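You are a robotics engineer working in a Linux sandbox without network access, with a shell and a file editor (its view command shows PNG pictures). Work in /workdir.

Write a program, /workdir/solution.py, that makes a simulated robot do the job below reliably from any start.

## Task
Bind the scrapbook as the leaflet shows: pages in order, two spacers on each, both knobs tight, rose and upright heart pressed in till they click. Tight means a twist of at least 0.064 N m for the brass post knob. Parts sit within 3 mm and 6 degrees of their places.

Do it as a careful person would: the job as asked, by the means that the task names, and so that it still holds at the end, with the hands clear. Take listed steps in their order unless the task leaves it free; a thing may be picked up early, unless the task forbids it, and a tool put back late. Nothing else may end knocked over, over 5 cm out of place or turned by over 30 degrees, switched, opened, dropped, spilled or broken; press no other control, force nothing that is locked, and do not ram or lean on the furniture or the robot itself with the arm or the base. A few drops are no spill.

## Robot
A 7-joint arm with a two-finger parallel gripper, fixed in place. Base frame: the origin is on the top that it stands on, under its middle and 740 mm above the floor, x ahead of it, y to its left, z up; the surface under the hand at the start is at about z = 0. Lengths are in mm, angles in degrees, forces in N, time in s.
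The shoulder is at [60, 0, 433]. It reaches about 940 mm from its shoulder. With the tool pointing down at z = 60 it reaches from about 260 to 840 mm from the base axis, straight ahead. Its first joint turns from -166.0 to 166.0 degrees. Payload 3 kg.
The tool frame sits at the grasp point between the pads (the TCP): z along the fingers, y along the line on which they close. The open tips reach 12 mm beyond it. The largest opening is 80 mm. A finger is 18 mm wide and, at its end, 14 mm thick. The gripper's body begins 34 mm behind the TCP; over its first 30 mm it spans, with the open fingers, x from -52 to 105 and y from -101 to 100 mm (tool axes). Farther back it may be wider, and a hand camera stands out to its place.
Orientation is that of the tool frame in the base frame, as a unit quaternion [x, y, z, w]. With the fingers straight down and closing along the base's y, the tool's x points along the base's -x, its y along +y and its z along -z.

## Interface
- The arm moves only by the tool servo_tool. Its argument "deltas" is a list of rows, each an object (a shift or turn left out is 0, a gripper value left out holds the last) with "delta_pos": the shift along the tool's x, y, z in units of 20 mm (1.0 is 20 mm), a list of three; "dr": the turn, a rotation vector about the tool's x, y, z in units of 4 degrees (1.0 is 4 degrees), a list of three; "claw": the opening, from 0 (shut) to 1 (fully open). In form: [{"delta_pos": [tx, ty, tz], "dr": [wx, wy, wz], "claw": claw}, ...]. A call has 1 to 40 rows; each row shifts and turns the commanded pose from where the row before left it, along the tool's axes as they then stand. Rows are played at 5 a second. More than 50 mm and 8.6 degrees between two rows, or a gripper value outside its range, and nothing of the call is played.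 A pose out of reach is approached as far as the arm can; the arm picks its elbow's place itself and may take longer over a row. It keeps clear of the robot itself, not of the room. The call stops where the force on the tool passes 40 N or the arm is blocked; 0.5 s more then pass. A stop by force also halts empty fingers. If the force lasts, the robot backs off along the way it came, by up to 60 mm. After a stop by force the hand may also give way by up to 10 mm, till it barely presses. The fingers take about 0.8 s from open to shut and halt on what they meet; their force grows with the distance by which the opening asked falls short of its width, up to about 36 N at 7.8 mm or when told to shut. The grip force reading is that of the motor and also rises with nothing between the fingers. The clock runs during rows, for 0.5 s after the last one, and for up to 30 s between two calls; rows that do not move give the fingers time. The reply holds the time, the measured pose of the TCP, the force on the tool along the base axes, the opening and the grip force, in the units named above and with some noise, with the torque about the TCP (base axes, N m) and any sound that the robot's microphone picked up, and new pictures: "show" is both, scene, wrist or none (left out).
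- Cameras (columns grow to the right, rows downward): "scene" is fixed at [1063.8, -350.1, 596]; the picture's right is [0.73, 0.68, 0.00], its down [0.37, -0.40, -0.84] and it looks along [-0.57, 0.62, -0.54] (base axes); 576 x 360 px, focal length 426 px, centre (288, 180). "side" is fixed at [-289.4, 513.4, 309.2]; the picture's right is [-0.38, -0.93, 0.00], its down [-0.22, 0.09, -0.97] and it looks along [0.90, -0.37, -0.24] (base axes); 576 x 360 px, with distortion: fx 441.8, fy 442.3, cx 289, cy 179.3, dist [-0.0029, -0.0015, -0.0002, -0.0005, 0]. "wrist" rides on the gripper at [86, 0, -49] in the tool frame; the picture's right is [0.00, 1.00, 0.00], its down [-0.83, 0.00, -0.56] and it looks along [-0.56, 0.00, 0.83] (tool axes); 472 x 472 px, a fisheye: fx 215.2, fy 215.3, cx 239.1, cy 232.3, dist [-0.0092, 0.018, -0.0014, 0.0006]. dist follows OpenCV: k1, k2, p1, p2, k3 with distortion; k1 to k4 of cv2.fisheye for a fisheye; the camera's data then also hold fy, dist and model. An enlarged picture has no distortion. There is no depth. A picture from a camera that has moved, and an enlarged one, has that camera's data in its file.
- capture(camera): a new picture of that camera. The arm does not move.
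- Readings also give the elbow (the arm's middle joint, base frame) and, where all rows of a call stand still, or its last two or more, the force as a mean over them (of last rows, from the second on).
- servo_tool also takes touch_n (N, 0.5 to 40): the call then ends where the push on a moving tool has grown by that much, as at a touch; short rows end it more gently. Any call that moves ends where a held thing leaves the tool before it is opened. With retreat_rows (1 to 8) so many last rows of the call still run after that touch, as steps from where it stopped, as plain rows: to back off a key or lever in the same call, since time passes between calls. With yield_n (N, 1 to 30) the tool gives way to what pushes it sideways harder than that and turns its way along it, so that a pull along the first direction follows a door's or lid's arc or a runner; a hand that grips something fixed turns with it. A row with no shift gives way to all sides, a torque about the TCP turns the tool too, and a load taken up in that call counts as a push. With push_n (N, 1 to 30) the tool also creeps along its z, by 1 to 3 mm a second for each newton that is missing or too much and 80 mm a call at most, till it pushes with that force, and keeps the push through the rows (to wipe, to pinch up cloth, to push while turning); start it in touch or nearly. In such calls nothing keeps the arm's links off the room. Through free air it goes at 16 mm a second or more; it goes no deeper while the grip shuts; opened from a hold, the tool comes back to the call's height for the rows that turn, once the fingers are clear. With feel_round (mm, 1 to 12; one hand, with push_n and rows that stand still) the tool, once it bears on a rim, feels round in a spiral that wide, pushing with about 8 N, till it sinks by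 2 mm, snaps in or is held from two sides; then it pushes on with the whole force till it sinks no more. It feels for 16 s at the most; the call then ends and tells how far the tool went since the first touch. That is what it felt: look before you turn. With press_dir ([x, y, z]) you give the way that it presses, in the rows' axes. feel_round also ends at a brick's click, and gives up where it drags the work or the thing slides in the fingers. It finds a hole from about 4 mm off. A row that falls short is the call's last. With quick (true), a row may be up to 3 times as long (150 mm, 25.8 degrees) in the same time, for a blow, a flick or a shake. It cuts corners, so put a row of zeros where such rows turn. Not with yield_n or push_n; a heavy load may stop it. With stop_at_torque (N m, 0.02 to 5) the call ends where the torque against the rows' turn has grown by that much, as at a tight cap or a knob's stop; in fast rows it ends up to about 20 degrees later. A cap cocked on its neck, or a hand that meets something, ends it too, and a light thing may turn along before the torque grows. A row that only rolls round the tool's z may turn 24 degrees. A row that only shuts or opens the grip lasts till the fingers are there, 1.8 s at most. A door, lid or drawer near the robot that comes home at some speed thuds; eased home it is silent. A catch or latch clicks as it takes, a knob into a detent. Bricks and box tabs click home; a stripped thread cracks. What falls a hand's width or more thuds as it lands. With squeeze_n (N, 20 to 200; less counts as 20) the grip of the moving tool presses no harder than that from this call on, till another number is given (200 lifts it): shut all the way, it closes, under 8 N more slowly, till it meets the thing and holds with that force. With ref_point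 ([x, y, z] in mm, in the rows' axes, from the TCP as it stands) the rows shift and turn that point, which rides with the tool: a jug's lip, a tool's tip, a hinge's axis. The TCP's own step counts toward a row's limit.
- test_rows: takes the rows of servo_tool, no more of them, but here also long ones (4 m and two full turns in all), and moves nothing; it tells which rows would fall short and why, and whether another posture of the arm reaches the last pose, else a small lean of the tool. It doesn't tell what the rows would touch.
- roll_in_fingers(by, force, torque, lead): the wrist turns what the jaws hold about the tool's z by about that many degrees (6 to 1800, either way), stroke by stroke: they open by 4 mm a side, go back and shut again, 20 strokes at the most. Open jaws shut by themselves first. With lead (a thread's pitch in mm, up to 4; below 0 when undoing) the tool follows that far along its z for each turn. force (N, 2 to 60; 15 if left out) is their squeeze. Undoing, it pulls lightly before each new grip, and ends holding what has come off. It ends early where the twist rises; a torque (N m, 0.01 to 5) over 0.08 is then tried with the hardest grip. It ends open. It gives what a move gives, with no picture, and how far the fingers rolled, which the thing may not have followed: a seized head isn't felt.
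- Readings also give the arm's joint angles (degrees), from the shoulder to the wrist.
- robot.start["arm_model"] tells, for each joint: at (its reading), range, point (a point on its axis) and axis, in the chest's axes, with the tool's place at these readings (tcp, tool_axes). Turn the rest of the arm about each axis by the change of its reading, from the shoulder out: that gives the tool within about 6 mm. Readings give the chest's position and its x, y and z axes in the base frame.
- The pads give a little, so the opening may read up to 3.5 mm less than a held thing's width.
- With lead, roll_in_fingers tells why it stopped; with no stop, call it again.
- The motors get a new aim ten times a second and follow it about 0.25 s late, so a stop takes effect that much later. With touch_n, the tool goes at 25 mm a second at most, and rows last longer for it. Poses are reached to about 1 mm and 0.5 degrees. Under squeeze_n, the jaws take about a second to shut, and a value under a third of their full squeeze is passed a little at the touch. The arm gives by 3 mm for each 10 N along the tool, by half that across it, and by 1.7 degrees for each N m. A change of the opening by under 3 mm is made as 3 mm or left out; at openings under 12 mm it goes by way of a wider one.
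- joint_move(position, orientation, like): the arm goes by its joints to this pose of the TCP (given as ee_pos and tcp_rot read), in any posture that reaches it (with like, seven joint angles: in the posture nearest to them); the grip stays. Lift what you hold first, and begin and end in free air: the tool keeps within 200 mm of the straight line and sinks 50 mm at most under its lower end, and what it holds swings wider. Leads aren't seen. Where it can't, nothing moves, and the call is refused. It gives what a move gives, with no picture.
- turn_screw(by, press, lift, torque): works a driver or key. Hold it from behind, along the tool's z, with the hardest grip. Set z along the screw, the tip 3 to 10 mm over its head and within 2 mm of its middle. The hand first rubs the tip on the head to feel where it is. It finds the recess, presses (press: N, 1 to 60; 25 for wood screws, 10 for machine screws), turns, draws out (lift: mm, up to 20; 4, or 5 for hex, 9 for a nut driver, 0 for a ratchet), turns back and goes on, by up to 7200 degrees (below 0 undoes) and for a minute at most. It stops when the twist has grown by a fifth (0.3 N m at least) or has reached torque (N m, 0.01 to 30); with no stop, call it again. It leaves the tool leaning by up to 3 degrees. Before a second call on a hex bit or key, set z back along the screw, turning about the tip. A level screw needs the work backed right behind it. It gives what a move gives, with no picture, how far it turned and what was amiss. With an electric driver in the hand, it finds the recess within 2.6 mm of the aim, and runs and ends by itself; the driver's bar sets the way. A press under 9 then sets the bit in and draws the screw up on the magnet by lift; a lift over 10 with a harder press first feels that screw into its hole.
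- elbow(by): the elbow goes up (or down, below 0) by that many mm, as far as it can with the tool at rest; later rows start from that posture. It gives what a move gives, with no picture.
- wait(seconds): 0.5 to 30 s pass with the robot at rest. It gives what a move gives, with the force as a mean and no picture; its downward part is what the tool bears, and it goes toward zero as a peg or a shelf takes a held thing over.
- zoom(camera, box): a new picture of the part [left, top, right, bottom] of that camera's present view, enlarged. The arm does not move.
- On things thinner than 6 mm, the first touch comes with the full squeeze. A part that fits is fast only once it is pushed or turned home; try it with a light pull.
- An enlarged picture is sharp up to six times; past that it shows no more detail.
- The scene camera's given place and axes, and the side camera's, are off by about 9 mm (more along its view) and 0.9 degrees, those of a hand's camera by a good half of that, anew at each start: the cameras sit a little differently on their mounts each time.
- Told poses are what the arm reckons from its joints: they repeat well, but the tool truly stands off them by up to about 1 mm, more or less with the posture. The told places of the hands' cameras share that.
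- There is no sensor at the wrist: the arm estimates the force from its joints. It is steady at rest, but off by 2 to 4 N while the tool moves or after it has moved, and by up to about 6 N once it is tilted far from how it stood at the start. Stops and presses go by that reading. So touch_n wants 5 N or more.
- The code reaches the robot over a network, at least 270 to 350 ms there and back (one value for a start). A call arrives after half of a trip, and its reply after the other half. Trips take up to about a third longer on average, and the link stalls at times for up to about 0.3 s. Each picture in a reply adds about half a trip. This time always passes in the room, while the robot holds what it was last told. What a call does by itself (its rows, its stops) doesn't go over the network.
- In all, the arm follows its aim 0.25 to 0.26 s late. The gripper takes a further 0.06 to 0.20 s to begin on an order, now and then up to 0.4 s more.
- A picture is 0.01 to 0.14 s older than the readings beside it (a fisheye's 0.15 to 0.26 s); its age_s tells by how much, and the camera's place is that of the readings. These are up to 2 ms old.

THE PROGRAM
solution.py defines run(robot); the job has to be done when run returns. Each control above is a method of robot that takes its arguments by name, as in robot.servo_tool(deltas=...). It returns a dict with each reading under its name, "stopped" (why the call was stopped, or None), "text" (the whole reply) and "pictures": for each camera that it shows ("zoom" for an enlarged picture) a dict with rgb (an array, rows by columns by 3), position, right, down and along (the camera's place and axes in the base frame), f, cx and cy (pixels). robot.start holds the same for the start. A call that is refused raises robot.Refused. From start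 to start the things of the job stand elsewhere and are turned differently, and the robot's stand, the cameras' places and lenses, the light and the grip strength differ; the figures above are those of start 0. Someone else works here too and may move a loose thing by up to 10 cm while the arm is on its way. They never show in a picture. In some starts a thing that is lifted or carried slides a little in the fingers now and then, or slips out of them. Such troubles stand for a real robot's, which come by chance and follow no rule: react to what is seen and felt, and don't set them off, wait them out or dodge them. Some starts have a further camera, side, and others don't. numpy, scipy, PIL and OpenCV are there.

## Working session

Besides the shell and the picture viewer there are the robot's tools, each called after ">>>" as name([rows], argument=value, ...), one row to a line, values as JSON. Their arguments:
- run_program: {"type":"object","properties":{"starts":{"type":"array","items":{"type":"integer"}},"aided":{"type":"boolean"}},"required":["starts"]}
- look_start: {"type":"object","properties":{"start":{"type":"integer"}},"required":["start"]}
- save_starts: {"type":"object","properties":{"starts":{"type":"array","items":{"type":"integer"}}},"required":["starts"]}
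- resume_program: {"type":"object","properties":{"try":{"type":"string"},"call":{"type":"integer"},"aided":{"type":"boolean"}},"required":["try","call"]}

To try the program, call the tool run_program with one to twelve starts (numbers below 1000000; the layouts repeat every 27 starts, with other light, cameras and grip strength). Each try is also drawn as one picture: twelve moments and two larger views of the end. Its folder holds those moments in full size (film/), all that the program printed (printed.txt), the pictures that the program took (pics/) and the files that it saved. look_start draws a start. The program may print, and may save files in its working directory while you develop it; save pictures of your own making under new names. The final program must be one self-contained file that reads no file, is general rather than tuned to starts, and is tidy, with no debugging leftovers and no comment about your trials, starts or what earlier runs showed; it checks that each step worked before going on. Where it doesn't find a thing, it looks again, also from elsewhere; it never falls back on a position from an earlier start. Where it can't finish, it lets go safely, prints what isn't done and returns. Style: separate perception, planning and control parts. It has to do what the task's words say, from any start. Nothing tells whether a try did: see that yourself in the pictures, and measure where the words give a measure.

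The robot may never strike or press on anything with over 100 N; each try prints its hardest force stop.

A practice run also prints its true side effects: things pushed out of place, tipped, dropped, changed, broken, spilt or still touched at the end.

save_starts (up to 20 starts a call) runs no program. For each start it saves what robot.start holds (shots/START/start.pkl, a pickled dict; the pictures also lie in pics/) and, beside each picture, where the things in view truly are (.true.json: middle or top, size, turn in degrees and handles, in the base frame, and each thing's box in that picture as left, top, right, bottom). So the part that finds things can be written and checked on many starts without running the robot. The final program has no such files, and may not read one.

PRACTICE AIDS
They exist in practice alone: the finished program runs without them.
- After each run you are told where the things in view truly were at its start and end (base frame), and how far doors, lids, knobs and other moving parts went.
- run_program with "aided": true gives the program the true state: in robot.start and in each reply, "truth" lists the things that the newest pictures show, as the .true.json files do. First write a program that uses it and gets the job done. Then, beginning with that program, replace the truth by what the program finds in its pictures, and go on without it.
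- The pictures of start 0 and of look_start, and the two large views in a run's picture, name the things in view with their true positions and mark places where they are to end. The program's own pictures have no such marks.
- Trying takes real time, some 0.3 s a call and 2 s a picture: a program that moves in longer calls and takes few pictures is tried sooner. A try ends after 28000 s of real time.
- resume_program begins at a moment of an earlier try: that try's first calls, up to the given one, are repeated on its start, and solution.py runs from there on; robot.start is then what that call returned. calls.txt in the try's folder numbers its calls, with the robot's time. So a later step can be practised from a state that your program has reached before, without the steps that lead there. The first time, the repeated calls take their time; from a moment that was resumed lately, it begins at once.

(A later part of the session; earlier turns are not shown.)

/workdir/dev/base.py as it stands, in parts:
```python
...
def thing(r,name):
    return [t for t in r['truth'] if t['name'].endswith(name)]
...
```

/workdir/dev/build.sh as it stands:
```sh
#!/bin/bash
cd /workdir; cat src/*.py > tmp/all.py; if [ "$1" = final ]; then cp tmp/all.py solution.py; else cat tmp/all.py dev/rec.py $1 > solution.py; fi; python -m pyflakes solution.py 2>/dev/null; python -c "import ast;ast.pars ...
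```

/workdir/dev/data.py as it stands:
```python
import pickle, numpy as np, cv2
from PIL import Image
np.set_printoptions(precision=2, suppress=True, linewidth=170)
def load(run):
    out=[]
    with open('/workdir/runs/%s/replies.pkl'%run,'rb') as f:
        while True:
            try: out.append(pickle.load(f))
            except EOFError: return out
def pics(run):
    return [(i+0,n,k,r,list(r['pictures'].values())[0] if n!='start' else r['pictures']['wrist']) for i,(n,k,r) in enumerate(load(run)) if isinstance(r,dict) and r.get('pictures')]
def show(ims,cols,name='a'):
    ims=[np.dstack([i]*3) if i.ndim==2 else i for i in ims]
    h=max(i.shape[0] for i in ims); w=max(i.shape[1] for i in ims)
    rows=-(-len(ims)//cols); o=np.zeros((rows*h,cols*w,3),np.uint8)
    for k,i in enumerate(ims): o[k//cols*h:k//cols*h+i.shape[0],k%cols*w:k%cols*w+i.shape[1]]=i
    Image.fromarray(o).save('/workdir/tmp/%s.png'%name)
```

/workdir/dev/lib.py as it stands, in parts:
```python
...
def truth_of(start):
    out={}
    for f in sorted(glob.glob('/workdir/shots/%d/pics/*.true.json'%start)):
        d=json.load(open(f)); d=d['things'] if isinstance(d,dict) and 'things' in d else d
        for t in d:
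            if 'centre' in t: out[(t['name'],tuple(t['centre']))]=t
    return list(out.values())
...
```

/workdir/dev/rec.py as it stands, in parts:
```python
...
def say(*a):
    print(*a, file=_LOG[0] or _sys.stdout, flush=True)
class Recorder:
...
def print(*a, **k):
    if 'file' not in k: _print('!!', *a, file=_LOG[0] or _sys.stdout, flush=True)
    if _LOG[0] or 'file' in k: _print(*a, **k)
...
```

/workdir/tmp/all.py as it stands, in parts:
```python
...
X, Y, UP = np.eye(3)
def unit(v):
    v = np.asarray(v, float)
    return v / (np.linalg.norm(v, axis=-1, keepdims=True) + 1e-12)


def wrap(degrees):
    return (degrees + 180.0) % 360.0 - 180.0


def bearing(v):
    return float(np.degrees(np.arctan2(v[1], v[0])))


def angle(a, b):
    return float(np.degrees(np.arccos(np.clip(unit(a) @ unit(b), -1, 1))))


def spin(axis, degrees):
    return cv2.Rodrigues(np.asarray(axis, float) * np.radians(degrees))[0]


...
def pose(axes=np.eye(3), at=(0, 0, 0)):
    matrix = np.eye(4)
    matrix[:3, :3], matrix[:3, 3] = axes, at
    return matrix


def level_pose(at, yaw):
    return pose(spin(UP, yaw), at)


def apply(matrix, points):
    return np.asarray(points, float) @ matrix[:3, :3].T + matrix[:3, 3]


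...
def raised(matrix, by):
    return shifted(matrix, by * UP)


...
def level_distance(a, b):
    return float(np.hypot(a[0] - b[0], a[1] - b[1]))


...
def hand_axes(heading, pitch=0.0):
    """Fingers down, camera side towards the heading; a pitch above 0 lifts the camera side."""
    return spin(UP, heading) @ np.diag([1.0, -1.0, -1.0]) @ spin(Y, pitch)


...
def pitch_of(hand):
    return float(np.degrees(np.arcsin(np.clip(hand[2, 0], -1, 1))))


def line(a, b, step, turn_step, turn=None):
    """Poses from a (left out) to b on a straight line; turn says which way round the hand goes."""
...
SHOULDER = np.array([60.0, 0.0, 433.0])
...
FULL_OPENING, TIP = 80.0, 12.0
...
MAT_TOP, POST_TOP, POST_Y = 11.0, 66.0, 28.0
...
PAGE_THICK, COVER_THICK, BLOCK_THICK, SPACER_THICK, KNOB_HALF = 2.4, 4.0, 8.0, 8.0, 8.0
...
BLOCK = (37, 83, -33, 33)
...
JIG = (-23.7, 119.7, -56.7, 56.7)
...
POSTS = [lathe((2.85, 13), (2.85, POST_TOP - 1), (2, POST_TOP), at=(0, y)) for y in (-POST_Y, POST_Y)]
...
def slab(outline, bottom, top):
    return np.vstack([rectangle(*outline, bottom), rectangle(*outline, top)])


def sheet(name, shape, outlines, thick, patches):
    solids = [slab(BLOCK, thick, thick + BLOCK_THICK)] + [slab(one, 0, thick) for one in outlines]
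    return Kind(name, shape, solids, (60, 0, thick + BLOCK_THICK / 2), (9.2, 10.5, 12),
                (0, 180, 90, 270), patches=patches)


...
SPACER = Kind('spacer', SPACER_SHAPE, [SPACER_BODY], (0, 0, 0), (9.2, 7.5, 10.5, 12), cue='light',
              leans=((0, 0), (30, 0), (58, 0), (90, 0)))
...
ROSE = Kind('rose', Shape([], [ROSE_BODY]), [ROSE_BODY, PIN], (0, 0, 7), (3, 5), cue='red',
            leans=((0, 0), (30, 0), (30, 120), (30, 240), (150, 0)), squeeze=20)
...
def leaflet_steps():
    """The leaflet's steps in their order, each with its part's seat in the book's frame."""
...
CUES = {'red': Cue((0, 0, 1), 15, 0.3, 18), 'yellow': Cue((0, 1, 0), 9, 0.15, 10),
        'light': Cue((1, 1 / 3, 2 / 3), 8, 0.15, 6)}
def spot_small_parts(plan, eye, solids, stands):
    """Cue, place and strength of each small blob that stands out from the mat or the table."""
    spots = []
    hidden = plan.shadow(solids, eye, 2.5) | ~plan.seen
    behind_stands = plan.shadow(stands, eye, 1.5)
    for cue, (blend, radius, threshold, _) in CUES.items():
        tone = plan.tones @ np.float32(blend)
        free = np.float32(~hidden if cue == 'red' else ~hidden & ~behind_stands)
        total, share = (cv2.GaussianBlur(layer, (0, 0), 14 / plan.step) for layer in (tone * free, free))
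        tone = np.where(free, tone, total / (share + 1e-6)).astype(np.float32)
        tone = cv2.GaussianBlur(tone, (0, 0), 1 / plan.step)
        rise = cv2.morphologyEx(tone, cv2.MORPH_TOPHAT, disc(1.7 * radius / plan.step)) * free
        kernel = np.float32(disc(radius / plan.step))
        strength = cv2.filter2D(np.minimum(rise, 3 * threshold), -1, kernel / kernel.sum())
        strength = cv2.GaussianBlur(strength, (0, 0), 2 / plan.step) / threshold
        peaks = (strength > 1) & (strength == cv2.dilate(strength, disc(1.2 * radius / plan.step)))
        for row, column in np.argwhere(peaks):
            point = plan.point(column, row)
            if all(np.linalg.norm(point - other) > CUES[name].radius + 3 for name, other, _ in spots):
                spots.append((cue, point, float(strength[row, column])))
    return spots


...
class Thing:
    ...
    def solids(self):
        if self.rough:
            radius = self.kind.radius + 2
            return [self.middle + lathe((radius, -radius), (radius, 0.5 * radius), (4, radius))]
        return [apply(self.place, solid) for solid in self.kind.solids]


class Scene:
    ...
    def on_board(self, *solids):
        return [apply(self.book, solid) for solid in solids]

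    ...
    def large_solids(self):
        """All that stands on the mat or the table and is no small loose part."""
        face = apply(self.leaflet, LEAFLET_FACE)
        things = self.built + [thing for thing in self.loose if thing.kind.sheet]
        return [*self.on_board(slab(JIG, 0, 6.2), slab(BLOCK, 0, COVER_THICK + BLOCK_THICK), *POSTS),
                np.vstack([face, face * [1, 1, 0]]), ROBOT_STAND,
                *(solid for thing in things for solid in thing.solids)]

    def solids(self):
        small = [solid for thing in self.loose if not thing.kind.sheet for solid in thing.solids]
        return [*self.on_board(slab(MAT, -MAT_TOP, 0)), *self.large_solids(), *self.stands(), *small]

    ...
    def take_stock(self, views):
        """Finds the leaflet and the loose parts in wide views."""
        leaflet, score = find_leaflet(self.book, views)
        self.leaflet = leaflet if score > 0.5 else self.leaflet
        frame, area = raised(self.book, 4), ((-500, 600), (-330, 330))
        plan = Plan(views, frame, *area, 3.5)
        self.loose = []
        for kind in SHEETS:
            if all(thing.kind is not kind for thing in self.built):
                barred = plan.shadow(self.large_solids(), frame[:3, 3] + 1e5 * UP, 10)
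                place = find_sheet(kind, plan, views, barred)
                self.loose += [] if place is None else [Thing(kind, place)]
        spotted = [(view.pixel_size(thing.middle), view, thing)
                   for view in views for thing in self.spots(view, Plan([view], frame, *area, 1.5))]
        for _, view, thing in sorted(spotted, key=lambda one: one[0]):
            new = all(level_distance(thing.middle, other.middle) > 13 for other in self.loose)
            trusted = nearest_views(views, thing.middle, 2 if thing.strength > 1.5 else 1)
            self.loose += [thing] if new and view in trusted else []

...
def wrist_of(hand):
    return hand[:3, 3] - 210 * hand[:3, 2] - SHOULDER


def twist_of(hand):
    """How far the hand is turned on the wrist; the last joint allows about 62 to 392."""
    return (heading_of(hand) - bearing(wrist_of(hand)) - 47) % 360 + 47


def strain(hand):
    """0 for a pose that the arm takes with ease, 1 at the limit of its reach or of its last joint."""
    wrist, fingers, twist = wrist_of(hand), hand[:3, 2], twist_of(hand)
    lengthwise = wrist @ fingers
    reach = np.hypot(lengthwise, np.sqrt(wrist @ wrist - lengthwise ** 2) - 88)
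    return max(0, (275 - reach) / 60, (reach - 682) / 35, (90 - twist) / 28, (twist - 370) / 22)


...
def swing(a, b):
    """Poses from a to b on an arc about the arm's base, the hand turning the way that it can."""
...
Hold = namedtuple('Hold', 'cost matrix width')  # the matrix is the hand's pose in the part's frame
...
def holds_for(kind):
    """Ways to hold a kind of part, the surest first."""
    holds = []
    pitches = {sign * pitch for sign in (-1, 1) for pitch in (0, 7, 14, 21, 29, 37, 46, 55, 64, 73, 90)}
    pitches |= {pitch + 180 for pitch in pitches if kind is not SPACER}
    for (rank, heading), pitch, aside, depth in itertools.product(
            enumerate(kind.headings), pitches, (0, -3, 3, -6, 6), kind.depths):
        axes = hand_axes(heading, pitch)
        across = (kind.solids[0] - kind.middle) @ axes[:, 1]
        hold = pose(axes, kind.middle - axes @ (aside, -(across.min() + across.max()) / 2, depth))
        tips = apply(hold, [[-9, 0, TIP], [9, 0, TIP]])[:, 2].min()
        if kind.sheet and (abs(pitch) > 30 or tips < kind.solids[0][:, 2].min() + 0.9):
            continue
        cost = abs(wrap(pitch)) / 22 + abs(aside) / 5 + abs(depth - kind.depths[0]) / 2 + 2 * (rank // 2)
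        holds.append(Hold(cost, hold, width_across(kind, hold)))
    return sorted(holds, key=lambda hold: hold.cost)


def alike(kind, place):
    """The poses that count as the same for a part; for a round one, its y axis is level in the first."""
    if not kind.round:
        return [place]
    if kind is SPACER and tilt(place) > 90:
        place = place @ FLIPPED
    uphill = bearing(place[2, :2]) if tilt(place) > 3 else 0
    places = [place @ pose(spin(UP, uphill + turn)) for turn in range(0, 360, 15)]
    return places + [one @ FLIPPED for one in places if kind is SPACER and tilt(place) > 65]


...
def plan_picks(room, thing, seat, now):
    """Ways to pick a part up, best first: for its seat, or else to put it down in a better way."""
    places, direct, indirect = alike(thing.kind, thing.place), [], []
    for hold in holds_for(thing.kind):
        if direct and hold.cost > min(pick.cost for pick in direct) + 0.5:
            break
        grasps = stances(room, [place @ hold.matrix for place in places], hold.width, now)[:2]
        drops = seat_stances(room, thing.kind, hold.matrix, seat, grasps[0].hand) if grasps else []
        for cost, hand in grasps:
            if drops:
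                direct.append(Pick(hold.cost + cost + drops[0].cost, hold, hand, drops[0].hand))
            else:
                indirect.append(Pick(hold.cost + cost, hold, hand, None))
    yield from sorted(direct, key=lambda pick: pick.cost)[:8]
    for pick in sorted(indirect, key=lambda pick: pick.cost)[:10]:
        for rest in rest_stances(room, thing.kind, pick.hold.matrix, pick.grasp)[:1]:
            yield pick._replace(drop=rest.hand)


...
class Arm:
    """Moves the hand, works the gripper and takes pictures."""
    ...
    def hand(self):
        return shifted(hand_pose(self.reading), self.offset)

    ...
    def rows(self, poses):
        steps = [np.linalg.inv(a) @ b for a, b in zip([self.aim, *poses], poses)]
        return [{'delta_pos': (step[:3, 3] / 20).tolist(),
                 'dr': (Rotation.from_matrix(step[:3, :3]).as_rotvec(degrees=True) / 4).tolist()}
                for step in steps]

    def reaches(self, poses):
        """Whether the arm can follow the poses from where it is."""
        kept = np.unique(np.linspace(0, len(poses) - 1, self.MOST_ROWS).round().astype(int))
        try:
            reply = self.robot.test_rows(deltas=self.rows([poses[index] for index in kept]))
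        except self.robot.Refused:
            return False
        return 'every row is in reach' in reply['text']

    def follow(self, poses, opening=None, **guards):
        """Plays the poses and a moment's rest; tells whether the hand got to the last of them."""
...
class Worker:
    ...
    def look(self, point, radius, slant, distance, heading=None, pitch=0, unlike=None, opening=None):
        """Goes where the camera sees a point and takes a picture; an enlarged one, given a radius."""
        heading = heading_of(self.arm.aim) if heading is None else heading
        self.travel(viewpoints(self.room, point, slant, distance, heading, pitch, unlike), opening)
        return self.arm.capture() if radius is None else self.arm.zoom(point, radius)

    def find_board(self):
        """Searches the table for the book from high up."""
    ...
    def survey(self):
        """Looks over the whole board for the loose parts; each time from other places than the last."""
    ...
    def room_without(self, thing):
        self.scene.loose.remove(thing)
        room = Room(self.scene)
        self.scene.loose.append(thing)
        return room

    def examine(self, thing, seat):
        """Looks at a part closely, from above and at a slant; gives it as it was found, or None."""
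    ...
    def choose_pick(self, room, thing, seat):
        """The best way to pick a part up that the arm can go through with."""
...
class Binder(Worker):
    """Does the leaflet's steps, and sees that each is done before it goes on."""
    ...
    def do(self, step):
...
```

```bash
cd /workdir/dev && cat > t2.py <<'E'
from lib import *
def reach(hand):
    w,f=wrist_of(hand),hand[:3,2]; l=w@f; return np.hypot(l,np.sqrt(w@w-l*l)-88)
for s in range(20):
    T=truth_of(s)
    out=[]
    for t in T:
        c=np.array(t['centre']); r=level_distance(c,SHOULDER)
        if 'page' in t['name'] and (r>750 or r<240):
            P=level_pose(c,t['yaw'])@pose(at=(-54,0,-5))
            o=[]
            for h in (0,180,90,270):
                best=None
                for p in (-21,-14,0,14,21,29,37):
                    for off in (-15,0,15):
                        A=hand_axes(h,p); H=P@pose(A,np.array([60,0,6.4])-A@[0,0,10]+spin(UP,h)@[off*(1 if h in(0,180) else 1.5),0,0])
                        if 66<twist_of(H)<388 and (best is None or (reach(H)<best[0] if r>500 else reach(H)>best[0])): best=(round(reach(H)),h,p,off)
                if best: o.append(best)
            out.append('%s r%.0f t%d %s'%(t['name'][:5],r,t['tilt'],sorted(o,reverse=bool(r<500))[:2]))
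        elif 'page' not in t['name'] and (r>750 or r<260): out.append('%s r%.0f t%d'%(t['name'],r,t['tilt']))
    print(s,' | '.join(out))
E
python t2.py
```

```text
0 
1 green r760 t0 [(611, 180, 37, -15), (627, 0, -21, 15)] | blue  r823 t0 [(666, 90, 37, -15), (684, 270, -21, 15)]
2 pink  r843 t0 [(718, 0, -21, 15), (722, 90, 37, -15)]
3 green r782 t8 [(658, 90, 37, -15), (664, 0, -21, 15)] | blue  r839 t0 [(686, 180, 37, -15), (706, 0, -21, 15)]
4 green r820 t0 [(676, 0, 37, -15), (695, 180, -21, 15)] | blue  r835 t0 [(677, 90, 37, -15), (696, 270, -21, 15)]
5 pink  r838 t0 [(701, 90, 37, -15), (717, 270, -21, 15)] | green r225 t0 [(360, 180, 37, -15), (301, 0, -21, 15)] | yello r770 t0 [(650, 270, -21, 15), (668, 0, 37, -15)]
6 blue  r797 t0 [(673, 0, 37, -15), (689, 180, -21, 15)]
7 pearl spacer r250 t90 | green r760 t0 [(646, 270, -21, 15), (648, 0, 37, -15)] | blue  r802 t0 [(659, 0, 37, -15), (677, 180, -21, 15)]
8 pink  r819 t0 [(662, 90, 37, -15), (680, 270, -21, 15)] | green r203 t0 [(340, 90, 37, -15), (282, 270, -21, 15)]
9 yello r203 t0 [(324, 180, 37, -15), (320, 270, 37, -15)] | brass post knob r795 t27
10 green r826 t0 [(668, 90, 37, -15), (686, 270, -21, 15)] | blue  r829 t0 [(675, 180, 37, -15), (694, 0, -21, 15)]
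11 yello r239 t0 [(356, 270, 37, -15), (343, 180, 37, -15)] | blue  r834 t10 [(715, 270, 37, -15), (721, 180, -21, 15)]
12 pink  r790 t0 [(637, 270, 37, -15), (654, 90, -21, 15)] | green r225 t8 [(336, 270, 37, -15), (329, 0, 37, -15)]
13 blue  r793 t0 [(654, 180, 37, -15), (671, 0, -21, 15)]
14 green r807 t9 [(663, 0, 37, -15), (681, 180, -21, 15)] | blue  r825 t0 [(680, 0, 37, -15), (699, 180, -21, 15)]
15 pink  r763 t0 [(636, 0, -21, 15), (649, 180, 21, 0)] | green r232 t0 [(344, 270, 37, -15), (331, 0, 37, -15)]
16 pink  r813 t0 [(659, 180, 37, -15), (678, 0, -21, 15)] | green r227 t0 [(360, 180, 37, -15), (302, 0, -21, 15)]
17 yello r239 t0 [(356, 270, 37, -15), (343, 180, 37, -15)] | blue  r828 t9 [(671, 270, 37, -15), (689, 90, -21, 15)]
18 green r807 t0 [(651, 90, 37, -15), (668, 270, -21, 15)] | blue  r829 t0 [(687, 0, 37, -15), (706, 180, -21, 15)]
19 green r751 t7 [(639, 180, -21, 15), (651, 270, 37, -15)] | blue  r828 t0 [(680, 270, 37, -15), (699, 90, -21, 15)]
```

```bash
cd /workdir && cat > dev/x1.py <<'E'
def run(robot):
    arm=Arm(robot); seed=int(abs(robot.start['ee_pos'][0])*10+abs(robot.start['ee_pos'][2])); rng=np.random.default_rng(seed)
    top=raised(arm.aim,360-arm.aim[2,3])
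    easy=pose(hand_axes(20+230),SHOULDER+spin(UP,20)@(440,0,-110))
    arm.follow(line(arm.aim,top,40,8)+swing(top,easy))
    out=[]
    for i in range(330):
        m=i%3; b=rng.uniform(-20,40)
        if m==0:
            r=rng.uniform(760,850); s=rng.random()<.6; h=rng.uniform(-65,65)+(0 if s else 180); p=rng.uniform(10,46) if s else -rng.uniform(5,27)
        elif m==1:
            r=rng.uniform(180,300); h=rng.uniform(0,360); p=rng.uniform(-25,40)
        else:
            r=rng.uniform(300,750); h=rng.uniform(0,100); p=rng.uniform(-25,40)
        g=pose(hand_axes(b+h,p),SHOULDER+spin(UP,b)@(r,0,26-433))
        poses=swing(arm.aim,raised(g,60))+line(raised(g,60),g,20,8)
        kept=np.unique(np.linspace(0,len(poses)-1,40).round().astype(int))
        t=robot.test_rows(deltas=arm.rows([poses[k] for k in kept]))['text']
        out.append((g,len(kept),t))
    _pickle.dump(out,open('reach.pkl','wb'))
E
dev/build.sh dev/x1.py
```

```text
1788 solution.py
```

>>> run_program(starts=[0,2,5])

```text
start 0: the program ran to its end; ended at 134 s after 331 calls; force stops 0; side effects: none; picture: runs/012_start0/film.png
truly, at the start (base frame, mm): pink album page middle [184.0, 375.0, 16.0], turned 109.0 degrees; pearl spacer middle [546.0, 82.0, 4.0], turned -26.0 degrees; pearl spacer middle [342.0, 73.0, 4.0], turned 50.0 degrees; green album page middle [786.0, 102.0, 15.0], turned 143.0 degrees; pearl spacer middle [370.0, 258.0, 15.0], turned -76.0 degrees; pearl spacer middle [323.0, 210.0, 15.0], turned -155.0 degrees; yellow album page middle [222.0, 204.0, 16.0], turned 80.0 degrees; pearl spacer middle [559.0, 198.0, 15.0], turned 175.0 degrees; pearl spacer middle [558.0, 361.0, 15.0], turned -22.0 degrees; blue album page middle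 [737.0, 321.0, 16.0], turned -115.0 degrees; pearl spacer middle [277.0, 306.0, 15.0], turned -29.0 degrees; pearl spacer middle [350.0, 298.0, 15.0], turned 125.0 degrees; front cover middle [470.0, 321.0, 17.0], turned 0.0 degrees; brass post knob middle [582.0, 154.0, 19.0], turned 63.0 degrees; brass post knob middle [598.0, 210.0, 19.0], turned 0.0 degrees; red paper rose middle [578.0, 263.0, 23.0], turned -24.0 degrees
truly, at the end (base frame, mm): pink album page middle [184.0, 375.0, 16.0], turned 109.0 degrees; pearl spacer middle [546.0, 82.0, 4.0], turned -26.0 degrees; pearl spacer middle [342.0, 73.0, 4.0], turned 50.0 degrees; green album page middle [786.0, 102.0, 15.0], turned 143.0 degrees; pearl spacer middle [370.0, 258.0, 15.0], turned -76.0 degrees; pearl spacer middle [323.0, 210.0, 15.0], turned -155.0 degrees; yellow album page middle [222.0, 204.0, 16.0], turned 80.0 degrees; pearl spacer middle [559.0, 198.0, 15.0], turned 175.0 degrees; pearl spacer middle [558.0, 361.0, 15.0], turned -22.0 degrees; blue album page middle [737.0, 321.0, 16.0], turned -115.0 degrees; pearl spacer middle [277.0, 306.0, 15.0], turned -29.0 degrees; pearl spacer middle [350.0, 298.0, 15.0], turned 125.0 degrees; front cover middle [470.0, 321.0, 17.0], turned 0.0 degrees; brass post knob middle [582.0, 154.0, 19.0], turned 63.0 degrees; brass post knob middle [598.0, 210.0, 19.0], turned 0.0 degrees; red paper rose middle [578.0, 263.0, 23.0], turned -24.0 degrees

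start 2: the program ran to its end; ended at 112 s after 331 calls; force stops 0; side effects: none; picture: runs/012_start2/film.png
truly, at the start (base frame, mm): pink album page middle [845.0, 308.0, 16.0], turned -124.0 degrees; pearl spacer middle [407.0, 190.0, 8.0], turned 167.0 degrees; pearl spacer middle [451.0, 272.0, 4.0], turned 46.0 degrees; green album page middle [319.0, 21.0, 16.0], turned -21.0 degrees; pearl spacer middle [638.0, 256.0, 15.0], turned -135.0 degrees; pearl spacer middle [605.0, 223.0, 15.0], turned -135.0 degrees; yellow album page middle [685.0, 356.0, 16.0], turned -135.0 degrees; pearl spacer middle [673.0, 220.0, 15.0], turned -135.0 degrees; pearl spacer middle [733.0, 213.0, 15.0], turned 160.0 degrees; blue album page middle [389.0, -193.0, 16.0], turned 75.0 degrees; pearl spacer middle [696.0, 161.0, 15.0], turned -85.0 degrees; pearl spacer middle [750.0, 151.0, 15.0], turned -29.0 degrees; front cover middle [602.0, 77.0, 17.0], turned -135.0 degrees; brass post knob middle [398.0, 118.0, 19.0], turned -92.0 degrees; brass post knob middle [433.0, 65.0, 19.0], turned -135.0 degrees; red paper rose middle [479.0, 18.0, 28.0], turned -135.0 degrees
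truly, at the end (base frame, mm): pink album page middle [845.0, 308.0, 16.0], turned -124.0 degrees; pearl spacer middle [407.0, 190.0, 8.0], turned 167.0 degrees; pearl spacer middle [451.0, 272.0, 4.0], turned 46.0 degrees; green album page middle [319.0, 21.0, 16.0], turned -21.0 degrees; pearl spacer middle [638.0, 256.0, 15.0], turned -135.0 degrees; pearl spacer middle [605.0, 223.0, 15.0], turned -135.0 degrees; yellow album page middle [685.0, 356.0, 16.0], turned -135.0 degrees; pearl spacer middle [673.0, 220.0, 15.0], turned -135.0 degrees; pearl spacer middle [733.0, 213.0, 15.0], turned 160.0 degrees; blue album page middle [389.0, -193.0, 16.0], turned 75.0 degrees; pearl spacer middle [696.0, 161.0, 15.0], turned -85.0 degrees; pearl spacer middle [750.0, 151.0, 15.0], turned -29.0 degrees; front cover middle [602.0, 77.0, 17.0], turned -135.0 degrees; brass post knob middle [398.0, 118.0, 19.0], turned -92.0 degrees; brass post knob middle [433.0, 65.0, 19.0], turned -135.0 degrees; red paper rose middle [479.0, 18.0, 28.0], turned -135.0 degrees

start 5: the program ran to its end; ended at 123 s after 331 calls; force stops 0; side effects: none; picture: runs/012_start5/film.png
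truly, at the start (base frame, mm): pink album page middle [803.0, -388.0, 16.0], turned -162.0 degrees; pearl spacer middle [566.0, -111.0, 4.0], turned -50.0 degrees; pearl spacer middle [407.0, -136.0, 4.0], turned -32.0 degrees; green album page middle [215.0, -163.0, 16.0], turned -43.0 degrees; pearl spacer middle [594.0, -406.0, 15.0], turned -70.0 degrees; pearl spacer middle [666.0, -416.0, 15.0], turned 156.0 degrees; yellow album page middle [794.0, -233.0, 16.0], turned -75.0 degrees; pearl spacer middle [617.0, -238.0, 15.0], turned 175.0 degrees; pearl spacer middle [604.0, -277.0, 15.0], turned -24.0 degrees; blue album page middle [154.0, -437.0, 15.0], turned -48.0 degrees; pearl spacer middle [700.0, -300.0, 15.0], turned 98.0 degrees; pearl spacer middle [697.0, -361.0, 15.0], turned -19.0 degrees; front cover middle [480.0, -371.0, 17.0], turned -180.0 degrees; brass post knob middle [374.0, -198.0, 19.0], turned -149.0 degrees; brass post knob middle [367.0, -272.0, 19.0], turned 76.0 degrees; red paper rose middle [351.0, -325.0, 28.0], turned 180.0 degrees
truly, at the end (base frame, mm): pink album page middle [803.0, -388.0, 16.0], turned -162.0 degrees; pearl spacer middle [566.0, -111.0, 4.0], turned -50.0 degrees; pearl spacer middle [407.0, -136.0, 4.0], turned -32.0 degrees; green album page middle [215.0, -163.0, 16.0], turned -43.0 degrees; pearl spacer middle [594.0, -406.0, 15.0], turned -70.0 degrees; pearl spacer middle [666.0, -416.0, 15.0], turned 156.0 degrees; yellow album page middle [794.0, -233.0, 16.0], turned -75.0 degrees; pearl spacer middle [617.0, -238.0, 15.0], turned 175.0 degrees; pearl spacer middle [604.0, -277.0, 15.0], turned -24.0 degrees; blue album page middle [154.0, -437.0, 15.0], turned -48.0 degrees; pearl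 spacer middle [700.0, -300.0, 15.0], turned 98.0 degrees; pearl spacer middle [697.0, -361.0, 15.0], turned -19.0 degrees; front cover middle [480.0, -371.0, 17.0], turned -180.0 degrees; brass post knob middle [374.0, -198.0, 19.0], turned -149.0 degrees; brass post knob middle [367.0, -272.0, 19.0], turned 76.0 degrees; red paper rose middle [351.0, -325.0, 28.0], turned 180.0 degrees
```

```bash
cd /workdir/dev && cat > t3.py <<'E'
from lib import *
import collections,re,math
D=sum([pickle.load(open('/workdir/runs/012_start%d/reach.pkl'%s,'rb')) for s in (0,2,5)],[])
c=collections.Counter(re.sub(r'[-\d.]+','N',t)[:260] for _,_,t in D)
for k,v in c.most_common(8): print(v,k.replace('\n',' / '))
def reach(hand):
    w,f=wrist_of(hand),hand[:3,2]; l=w@f; return np.hypot(l,np.sqrt(w@w-l*l)-88)
def ik(hand):
    W,z=wrist_of(hand),hand[:3,2]; u=unit(W-(W@z)*z)
    for _ in range(4):
        C=W-88*u; d=np.linalg.norm(C)
        a=math.acos(np.clip((392.8**2+d*d-326.6**2)/(2*392.8*d),-1,1))+np.radians(12.1)
        e=math.asin(C[2]/d)-a; f=np.r_[unit(C[:2])*math.cos(e),math.sin(e)]
        u=unit(f-(f@z)*z)
    tw=(-np.degrees(math.atan2(np.cross(u,hand[:3,0])@z,u@hand[:3,0]))-47)%360+47
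    return d,tw,90-angle(f,z)
rows=np.array([(reach(g),*ik(g),twist_of(g),'every row' in t,pitch_of(g),level_distance(g[:3,3],SHOULDER)) for g,n,t in D])
im=np.full((500,1600,3),255,np.uint8)
def plot(x0,sel,xs,ys,xr,yr,title):
    for x,y,ok in zip(xs[sel],ys[sel],rows[sel,5]):
        cv2.circle(im,(int(x0+20+(x-xr[0])/(xr[1]-xr[0])*360),int(480-(y-yr[0])/(yr[1]-yr[0])*460)),2,(0,160,0) if ok else (255,0,0),-1)
    for v in np.linspace(*xr,5): cv2.putText(im,'%d'%v,(int(x0+10+(v-xr[0])/(xr[1]-xr[0])*360),497),0,.35,(0,0,0))
    for v in np.linspace(*yr,9): cv2.putText(im,'%d'%v,(x0,int(483-(v-yr[0])/(yr[1]-yr[0])*460)),0,.35,(0,0,0))
    cv2.putText(im,title,(x0+60,12),0,.45,(0,0,0))
m=np.arange(len(D))%330%3
f=lambda t:(t+130)%360-130
plot(0,m==0,rows[:,0],f(rows[:,4]),(640,760),(-130,230),'far: best reach / old twist')
plot(400,m==0,rows[:,1],f(rows[:,2]),(640,760),(-130,230),'far: ik reach / ik twist')
plot(800,m==2,f(rows[:,4]),f(rows[:,2]),(0,100),(-40,120),'mid: old twist / ik twist')
plot(1200,m==1,rows[:,1],f(rows[:,2]),(160,400),(-130,230),'near: ik reach / ik twist')
show([im],1)
E
python t3.py
```

```text
825 every row is in reach
37 would fall short: row N, N, N, N (row N: the arm is stretched; short by N mm and N degrees; no clear posture reaches the last pose from here)
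15 would fall short: row N, N, N (row N: the arm is stretched; short by N mm and N degrees; no clear posture reaches the last pose from here)
15 would fall short: row N, N (row N: the arm is stretched; short by N mm and N degrees; no clear posture reaches the last pose from here)
13 would fall short: row N, N, N (row N: the arm would meet the robot's body; short by N mm and N degrees; no clear posture reaches the last pose from here; it does with the tool turned by [N, N, N] degrees about the base axes)
13 would fall short: row N, N (row N: the arm would meet the robot's body; short by N mm and N degrees; no clear posture reaches the last pose from here; it does with the tool turned by [N, N, N] degrees about the base axes)
12 would fall short: row N, N, N, N (row N: the arm would meet the robot's body; short by N mm and N degrees; no clear posture reaches the last pose from here; it does with the tool turned by [N, N, N] degrees about the base axes)
9 would fall short: row N (row N: the arm would meet the robot's body; short by N mm and N degrees; no clear posture reaches the last pose from here; it does with the tool turned by [N, N, N] degrees about the base axes)
```

View /workdir/tmp/a.png

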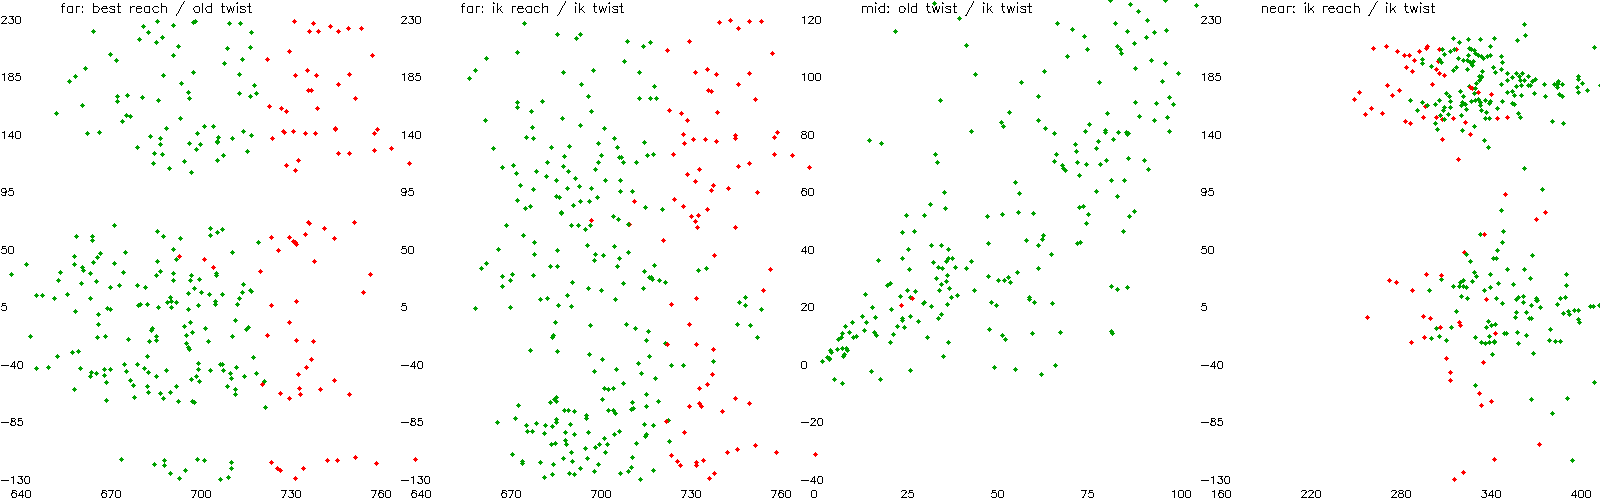

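```bash
cd /workdir && cat > dev/ed.py <<'E'
def sub(name, old, new, count=1):
    import glob
    path=glob.glob('/workdir/src/%s_*.py'%name)[0] if len(name)==1 else name
    s=open(path).read(); assert old in s, (path, old); open(path,'w').write(s.replace(old,new,count))
def between(name, first, last, new):
    import glob
    path=glob.glob('/workdir/src/%s_*.py'%name)[0] if len(name)==1 else name
    s=open(path).read(); a=s.index(first); b=s.index(last,a+1) if last else len(s); open(path,'w').write(s[:a]+new+s[b:])
E
cd dev && python - <<'E'
from ed import *
sub('f','the last joint allows about 62 to 392.','near 47 and 407 the last joint is at its end.')
sub('f','''0 for a pose that the arm takes with ease, 1 at the limit of its reach or of its last joint.''','''0 for a pose that the arm takes with ease, 1 at the limit of what it can do.''')
sub('f','(reach - 682) / 35, (90 - twist) / 28, (twist - 370) / 22)','(reach - 680) / 39, (92 - twist) / 50, (twist - 362) / 50)')
between('f','    holds = []\n','def alike','''    holds = []
    pitches = {sign * size for sign in (-1, 1) for size in (0, 7, 14, 20, 25, 31, 37, 46, 55, 64, 73, 90)}
    pitches |= {pitch + 180 for pitch in pitches if kind is not SPACER}
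    slides = (0, -9, 9, -17, 17) if kind.sheet else (0,)
    for (rank, heading), pitch in itertools.product(enumerate(kind.headings), pitches):
        axes = hand_axes(heading, pitch)
        across = (kind.solids[0] - kind.middle) @ axes[:, 1]
        for slide, aside, depth in itertools.product(slides, (0, -3, 3, -6, 6), kind.depths):
            pinch = kind.middle + slide * spin(UP, heading)[:, 0]
            hold = pose(axes, pinch - axes @ (aside, -(across.min() + across.max()) / 2, depth))
            over_face = apply(hold, [[-9, 0, TIP], [9, 0, TIP]])[:, 2].min() - kind.solids[0][:, 2].min()
            if not kind.sheet or abs(pitch) < 40 and 0.9 < over_face < 2.7:
                cost = (abs(wrap(pitch)) / 22 + abs(slide) / 14 + abs(aside) / 5
                        + abs(depth - kind.depths[0]) / 2 + 2 * (rank // 2))
                holds.append(Hold(cost, hold, round(np.ptp(across))))
    return sorted(holds, key=lambda hold: hold.cost)


''')
sub('f','''    places, direct, indirect = alike(thing.kind, thing.place), [], []
    for hold in holds_for(thing.kind):
        if direct and hold.cost > min(pick.cost for pick in direct) + 0.5:
            break''','''    places, direct, indirect = alike(thing.kind, thing.place), [], []
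    enough = np.inf
    for hold in holds_for(thing.kind):
        if hold.cost > enough:
            break''')
sub('f','''hand, drops[0].hand))
''','''hand, drops[0].hand))
                enough = min(enough, hold.cost + cost + drops[0].cost / 2 + 0.3)
''')
sub('e','((-500, 600), (-330, 330))','((-500, 550), (-330, 300))')
sub('e','''        return [*self.on_board(slab(JIG, 0, 6.2), slab(BLOCK, 0, COVER_THICK + BLOCK_THICK), *POSTS),''','''        back_block = slab(BLOCK, 0, COVER_THICK + BLOCK_THICK)
        return [*self.on_board(slab(JIG, 0, 6.2), back_block, *POSTS, BEYOND_BOARD),''')
sub('b','''def sheet(name''','''BEYOND_BOARD = slab((555, 700, -120, 200), -MAT_TOP, 40)  # other people's things lie there


def sheet(name''')
sub('e','np.linalg.norm(point - other) > CUES','np.linalg.norm(point - other) > CUES')
E
cat > x2.py <<'E'
def run(robot):
    robot=Recorder(robot)
    w=Binder(robot); w.find_board(); w.survey()
    S=w.scene; _pickle.dump((S.book,w.arm.mount.error),open('book.pkl','wb'))
    rose=[t for t in S.loose if t.kind is ROSE][0]
    if abs(robot.start['ee_pos'][0]-444)<2:
        p=apply(S.book,(176,80,21)); around=bearing(p-SHOULDER)
        for tw in range(90,371,40):
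            for slant,pitch,d in ((8,0,150),(44,-15,150)):
                w.look(p,30,slant,d,around+tw,pitch,opening=80)
        return
    seats={st.kind:S.book@st.seat for st in leaflet_steps()[::-1]}
    done=[]
    for t in sorted(S.loose,key=lambda t:bearing(t.middle-S.book[:3,3])):
        near=[o for o in S.loose if level_distance(o.middle,t.middle)<15]
        if not near or (t.rough and not near[0].rough): continue
        say('=====',t.kind.name,np.round(t.middle),t.strength)
        try:
            found,views=w.examine(near[0],seats[t.kind])
            for f in found:
                if not f.rough: w.choose_pick(w.room_without(f),f,seats[f.kind])
        except Trouble as e: say('TROUBLE',e)
E
./build.sh dev/x2.py
```

```text
1798 solution.py
```

>>> run_program(starts=[1,3,9,2])

```text
start 1: the program ran to its end; ended at 111 s after 75 calls; force stops 0; side effects: none; picture: runs/013_start1/film.png
truly, at the start (base frame, mm): pink album page middle [264.0, 261.0, 16.0], turned 0.0 degrees; pearl spacer middle [543.0, 10.0, 4.0], turned -55.0 degrees; pearl spacer middle [396.0, 79.0, 15.0], turned -155.0 degrees; green album page middle [811.0, 118.0, 16.0], turned -174.0 degrees; pearl spacer middle [378.0, 325.0, 15.0], turned -153.0 degrees; pearl spacer middle [373.0, 282.0, 15.0], turned 177.0 degrees; yellow album page middle [264.0, 133.0, 16.0], turned 0.0 degrees; pearl spacer middle [425.0, 247.0, 15.0], turned 57.0 degrees; pearl spacer middle [376.0, 251.0, 15.0], turned -26.0 degrees; blue album page middle [829.0, 294.0, 16.0], turned -73.0 degrees; pearl spacer middle [299.0, 342.0, 7.0], turned 3.0 degrees; pearl spacer middle [354.0, 181.0, 15.0], turned -9.0 degrees; front cover middle [532.0, 266.0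, 17.0], turned -177.0 degrees; brass post knob middle [632.0, 49.0, 12.0], turned 59.0 degrees; brass post knob middle [635.0, 145.0, 19.0], turned -86.0 degrees; red paper rose middle [649.0, 225.0, 28.0], turned 0.0 degrees
truly, at the end (base frame, mm): pink album page middle [264.0, 261.0, 16.0], turned 0.0 degrees; pearl spacer middle [543.0, 10.0, 4.0], turned -55.0 degrees; pearl spacer middle [396.0, 79.0, 15.0], turned -155.0 degrees; green album page middle [811.0, 118.0, 16.0], turned -174.0 degrees; pearl spacer middle [378.0, 325.0, 15.0], turned -153.0 degrees; pearl spacer middle [373.0, 282.0, 15.0], turned 177.0 degrees; yellow album page middle [264.0, 133.0, 16.0], turned 0.0 degrees; pearl spacer middle [425.0, 247.0, 15.0], turned 57.0 degrees; pearl spacer middle [376.0, 251.0, 15.0], turned -26.0 degrees; blue album page middle [829.0, 294.0, 16.0], turned -73.0 degrees; pearl spacer middle [299.0, 342.0, 7.0], turned 3.0 degrees; pearl spacer middle [354.0, 181.0, 15.0], turned -9.0 degrees; front cover middle [532.0, 266.0, 17.0], turned -177.0 degrees; brass post knob middle [632.0, 49.0, 12.0], turned 59.0 degrees; brass post knob middle [635.0, 145.0, 19.0], turned -86.0 degrees; red paper rose middle [649.0, 225.0, 28.0], turned 0.0 degrees

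start 3: the program ran to its end; ended at 196 s after 132 calls; force stops 0; side effects: none; picture: runs/013_start3/film.png
truly, at the start (base frame, mm): pink album page middle [314.0, 211.0, 16.0], turned 0.0 degrees; pearl spacer middle [437.0, -26.0, 4.0], turned -176.0 degrees; pearl spacer middle [671.0, -81.0, 4.0], turned -180.0 degrees; green album page middle [842.0, 0.0, 15.0], turned -141.0 degrees; pearl spacer middle [427.0, 273.0, 15.0], turned -143.0 degrees; pearl spacer middle [428.0, 165.0, 15.0], turned 148.0 degrees; yellow album page middle [296.0, 97.0, 16.0], turned -172.0 degrees; pearl spacer middle [276.0, 289.0, 4.0], turned -119.0 degrees; pearl spacer middle [391.0, 304.0, 7.0], turned 6.0 degrees; blue album page middle [869.0, 221.0, 16.0], turned -142.0 degrees; pearl spacer middle [463.0, 182.0, 15.0], turned 111.0 degrees; pearl spacer middle [483.0, 286.0, 8.0], turned 50.0 degrees; front cover middle [570.0, 221.0, 17.0], turned 0.0 degrees; brass post knob middle [681.0, 31.0, 19.0], turned 59.0 degrees; brass post knob middle [698.0, 110.0, 19.0], turned 0.0 degrees; red paper rose middle [677.0, 180.0, 22.0], turned 96.0 degrees
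truly, at the end (base frame, mm): pink album page middle [314.0, 211.0, 16.0], turned 0.0 degrees; pearl spacer middle [437.0, -26.0, 4.0], turned -176.0 degrees; pearl spacer middle [671.0, -81.0, 4.0], turned -180.0 degrees; green album page middle [842.0, 0.0, 15.0], turned -141.0 degrees; pearl spacer middle [427.0, 273.0, 15.0], turned -143.0 degrees; pearl spacer middle [428.0, 165.0, 15.0], turned 148.0 degrees; yellow album page middle [296.0, 97.0, 16.0], turned -172.0 degrees; pearl spacer middle [276.0, 289.0, 4.0], turned -119.0 degrees; pearl spacer middle [391.0, 304.0, 7.0], turned 6.0 degrees; blue album page middle [869.0, 221.0, 16.0], turned -142.0 degrees; pearl spacer middle [463.0, 182.0, 15.0], turned 111.0 degrees; pearl spacer middle [483.0, 286.0, 8.0], turned 50.0 degrees; front cover middle [570.0, 221.0, 17.0], turned 0.0 degrees; brass post knob middle [681.0, 31.0, 19.0], turned 59.0 degrees; brass post knob middle [698.0, 110.0, 19.0], turned 0.0 degrees; red paper rose middle [677.0, 180.0, 22.0], turned 96.0 degrees

start 9: the program ran to its end; ended at 204 s after 139 calls; force stops 0; side effects: none; picture: runs/013_start9/film.png
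truly, at the start (base frame, mm): pink album page middle [214.0, 261.0, 16.0], turned 0.0 degrees; pearl spacer middle [366.0, -7.0, 4.0], turned -111.0 degrees; pearl spacer middle [483.0, 5.0, 4.0], turned 176.0 degrees; green album page middle [743.0, 66.0, 16.0], turned -114.0 degrees; pearl spacer middle [373.0, 230.0, 15.0], turned -100.0 degrees; pearl spacer middle [379.0, 177.0, 15.0], turned -113.0 degrees; yellow album page middle [214.0, 133.0, 16.0], turned 0.0 degrees; pearl spacer middle [264.0, 342.0, 7.0], turned -13.0 degrees; pearl spacer middle [365.0, 143.0, 15.0], turned -146.0 degrees; blue album page middle [744.0, 288.0, 16.0], turned 89.0 degrees; pearl spacer middle [345.0, 263.0, 15.0], turned -125.0 degrees; pearl spacer middle [322.0, 301.0, 15.0], turned -115.0 degrees; front cover middle [470.0, 271.0, 17.0], turned 0.0 degrees; brass post knob middle [822.0, 225.0, 11.0], turned 65.0 degrees; brass post knob middle [598.0, 160.0, 19.0], turned 0.0 degrees; red paper rose middle [609.0, 214.0, 22.0], turned -62.0 degrees
truly, at the end (base frame, mm): pink album page middle [214.0, 261.0, 16.0], turned 0.0 degrees; pearl spacer middle [366.0, -7.0, 4.0], turned -111.0 degrees; pearl spacer middle [483.0, 5.0, 4.0], turned 176.0 degrees; green album page middle [743.0, 66.0, 16.0], turned -114.0 degrees; pearl spacer middle [373.0, 230.0, 15.0], turned -100.0 degrees; pearl spacer middle [379.0, 177.0, 15.0], turned -113.0 degrees; yellow album page middle [214.0, 133.0, 16.0], turned 0.0 degrees; pearl spacer middle [264.0, 342.0, 7.0], turned -13.0 degrees; pearl spacer middle [365.0, 143.0, 15.0], turned -146.0 degrees; blue album page middle [744.0, 288.0, 16.0], turned 89.0 degrees; pearl spacer middle [345.0, 263.0, 15.0], turned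 -125.0 degrees; pearl spacer middle [322.0, 301.0, 15.0], turned -115.0 degrees; front cover middle [470.0, 271.0, 17.0], turned 0.0 degrees; brass post knob middle [822.0, 225.0, 11.0], turned 65.0 degrees; brass post knob middle [598.0, 160.0, 19.0], turned 0.0 degrees; red paper rose middle [609.0, 214.0, 22.0], turned -62.0 degrees

start 2: the program ran to its end; ended at 212 s after 146 calls; force stops 0; side effects: none; picture: runs/013_start2/film.png
truly, at the start (base frame, mm): pink album page middle [845.0, 308.0, 16.0], turned -124.0 degrees; pearl spacer middle [407.0, 190.0, 8.0], turned 167.0 degrees; pearl spacer middle [451.0, 272.0, 4.0], turned 46.0 degrees; green album page middle [319.0, 21.0, 16.0], turned -21.0 degrees; pearl spacer middle [638.0, 256.0, 15.0], turned -135.0 degrees; pearl spacer middle [605.0, 223.0, 15.0], turned -135.0 degrees; yellow album page middle [685.0, 356.0, 16.0], turned -135.0 degrees; pearl spacer middle [673.0, 220.0, 15.0], turned -135.0 degrees; pearl spacer middle [733.0, 213.0, 15.0], turned 160.0 degrees; blue album page middle [389.0, -193.0, 16.0], turned 75.0 degrees; pearl spacer middle [696.0, 161.0, 15.0], turned -85.0 degrees; pearl spacer middle [750.0, 151.0, 15.0], turned -29.0 degrees; front cover middle [602.0, 77.0, 17.0], turned -135.0 degrees; brass post knob middle [398.0, 118.0, 19.0], turned -92.0 degrees; brass post knob middle [433.0, 65.0, 19.0], turned -135.0 degrees; red paper rose middle [479.0, 18.0, 28.0], turned -135.0 degrees
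truly, at the end (base frame, mm): pink album page middle [845.0, 308.0, 16.0], turned -124.0 degrees; pearl spacer middle [407.0, 190.0, 8.0], turned 167.0 degrees; pearl spacer middle [451.0, 272.0, 4.0], turned 46.0 degrees; green album page middle [319.0, 21.0, 16.0], turned -21.0 degrees; pearl spacer middle [638.0, 256.0, 15.0], turned -135.0 degrees; pearl spacer middle [605.0, 223.0, 15.0], turned -135.0 degrees; yellow album page middle [685.0, 356.0, 16.0], turned -135.0 degrees; pearl spacer middle [673.0, 220.0, 15.0], turned -135.0 degrees; pearl spacer middle [733.0, 213.0, 15.0], turned 160.0 degrees; blue album page middle [389.0, -193.0, 16.0], turned 75.0 degrees; pearl spacer middle [696.0, 161.0, 15.0], turned -85.0 degrees; pearl spacer middle [750.0, 151.0, 15.0], turned -29.0 degrees; front cover middle [602.0, 77.0, 17.0], turned -135.0 degrees; brass post knob middle [398.0, 118.0, 19.0], turned -92.0 degrees; brass post knob middle [433.0, 65.0, 19.0], turned -135.0 degrees; red paper rose middle [479.0, 18.0, 28.0], turned -135.0 degrees
```

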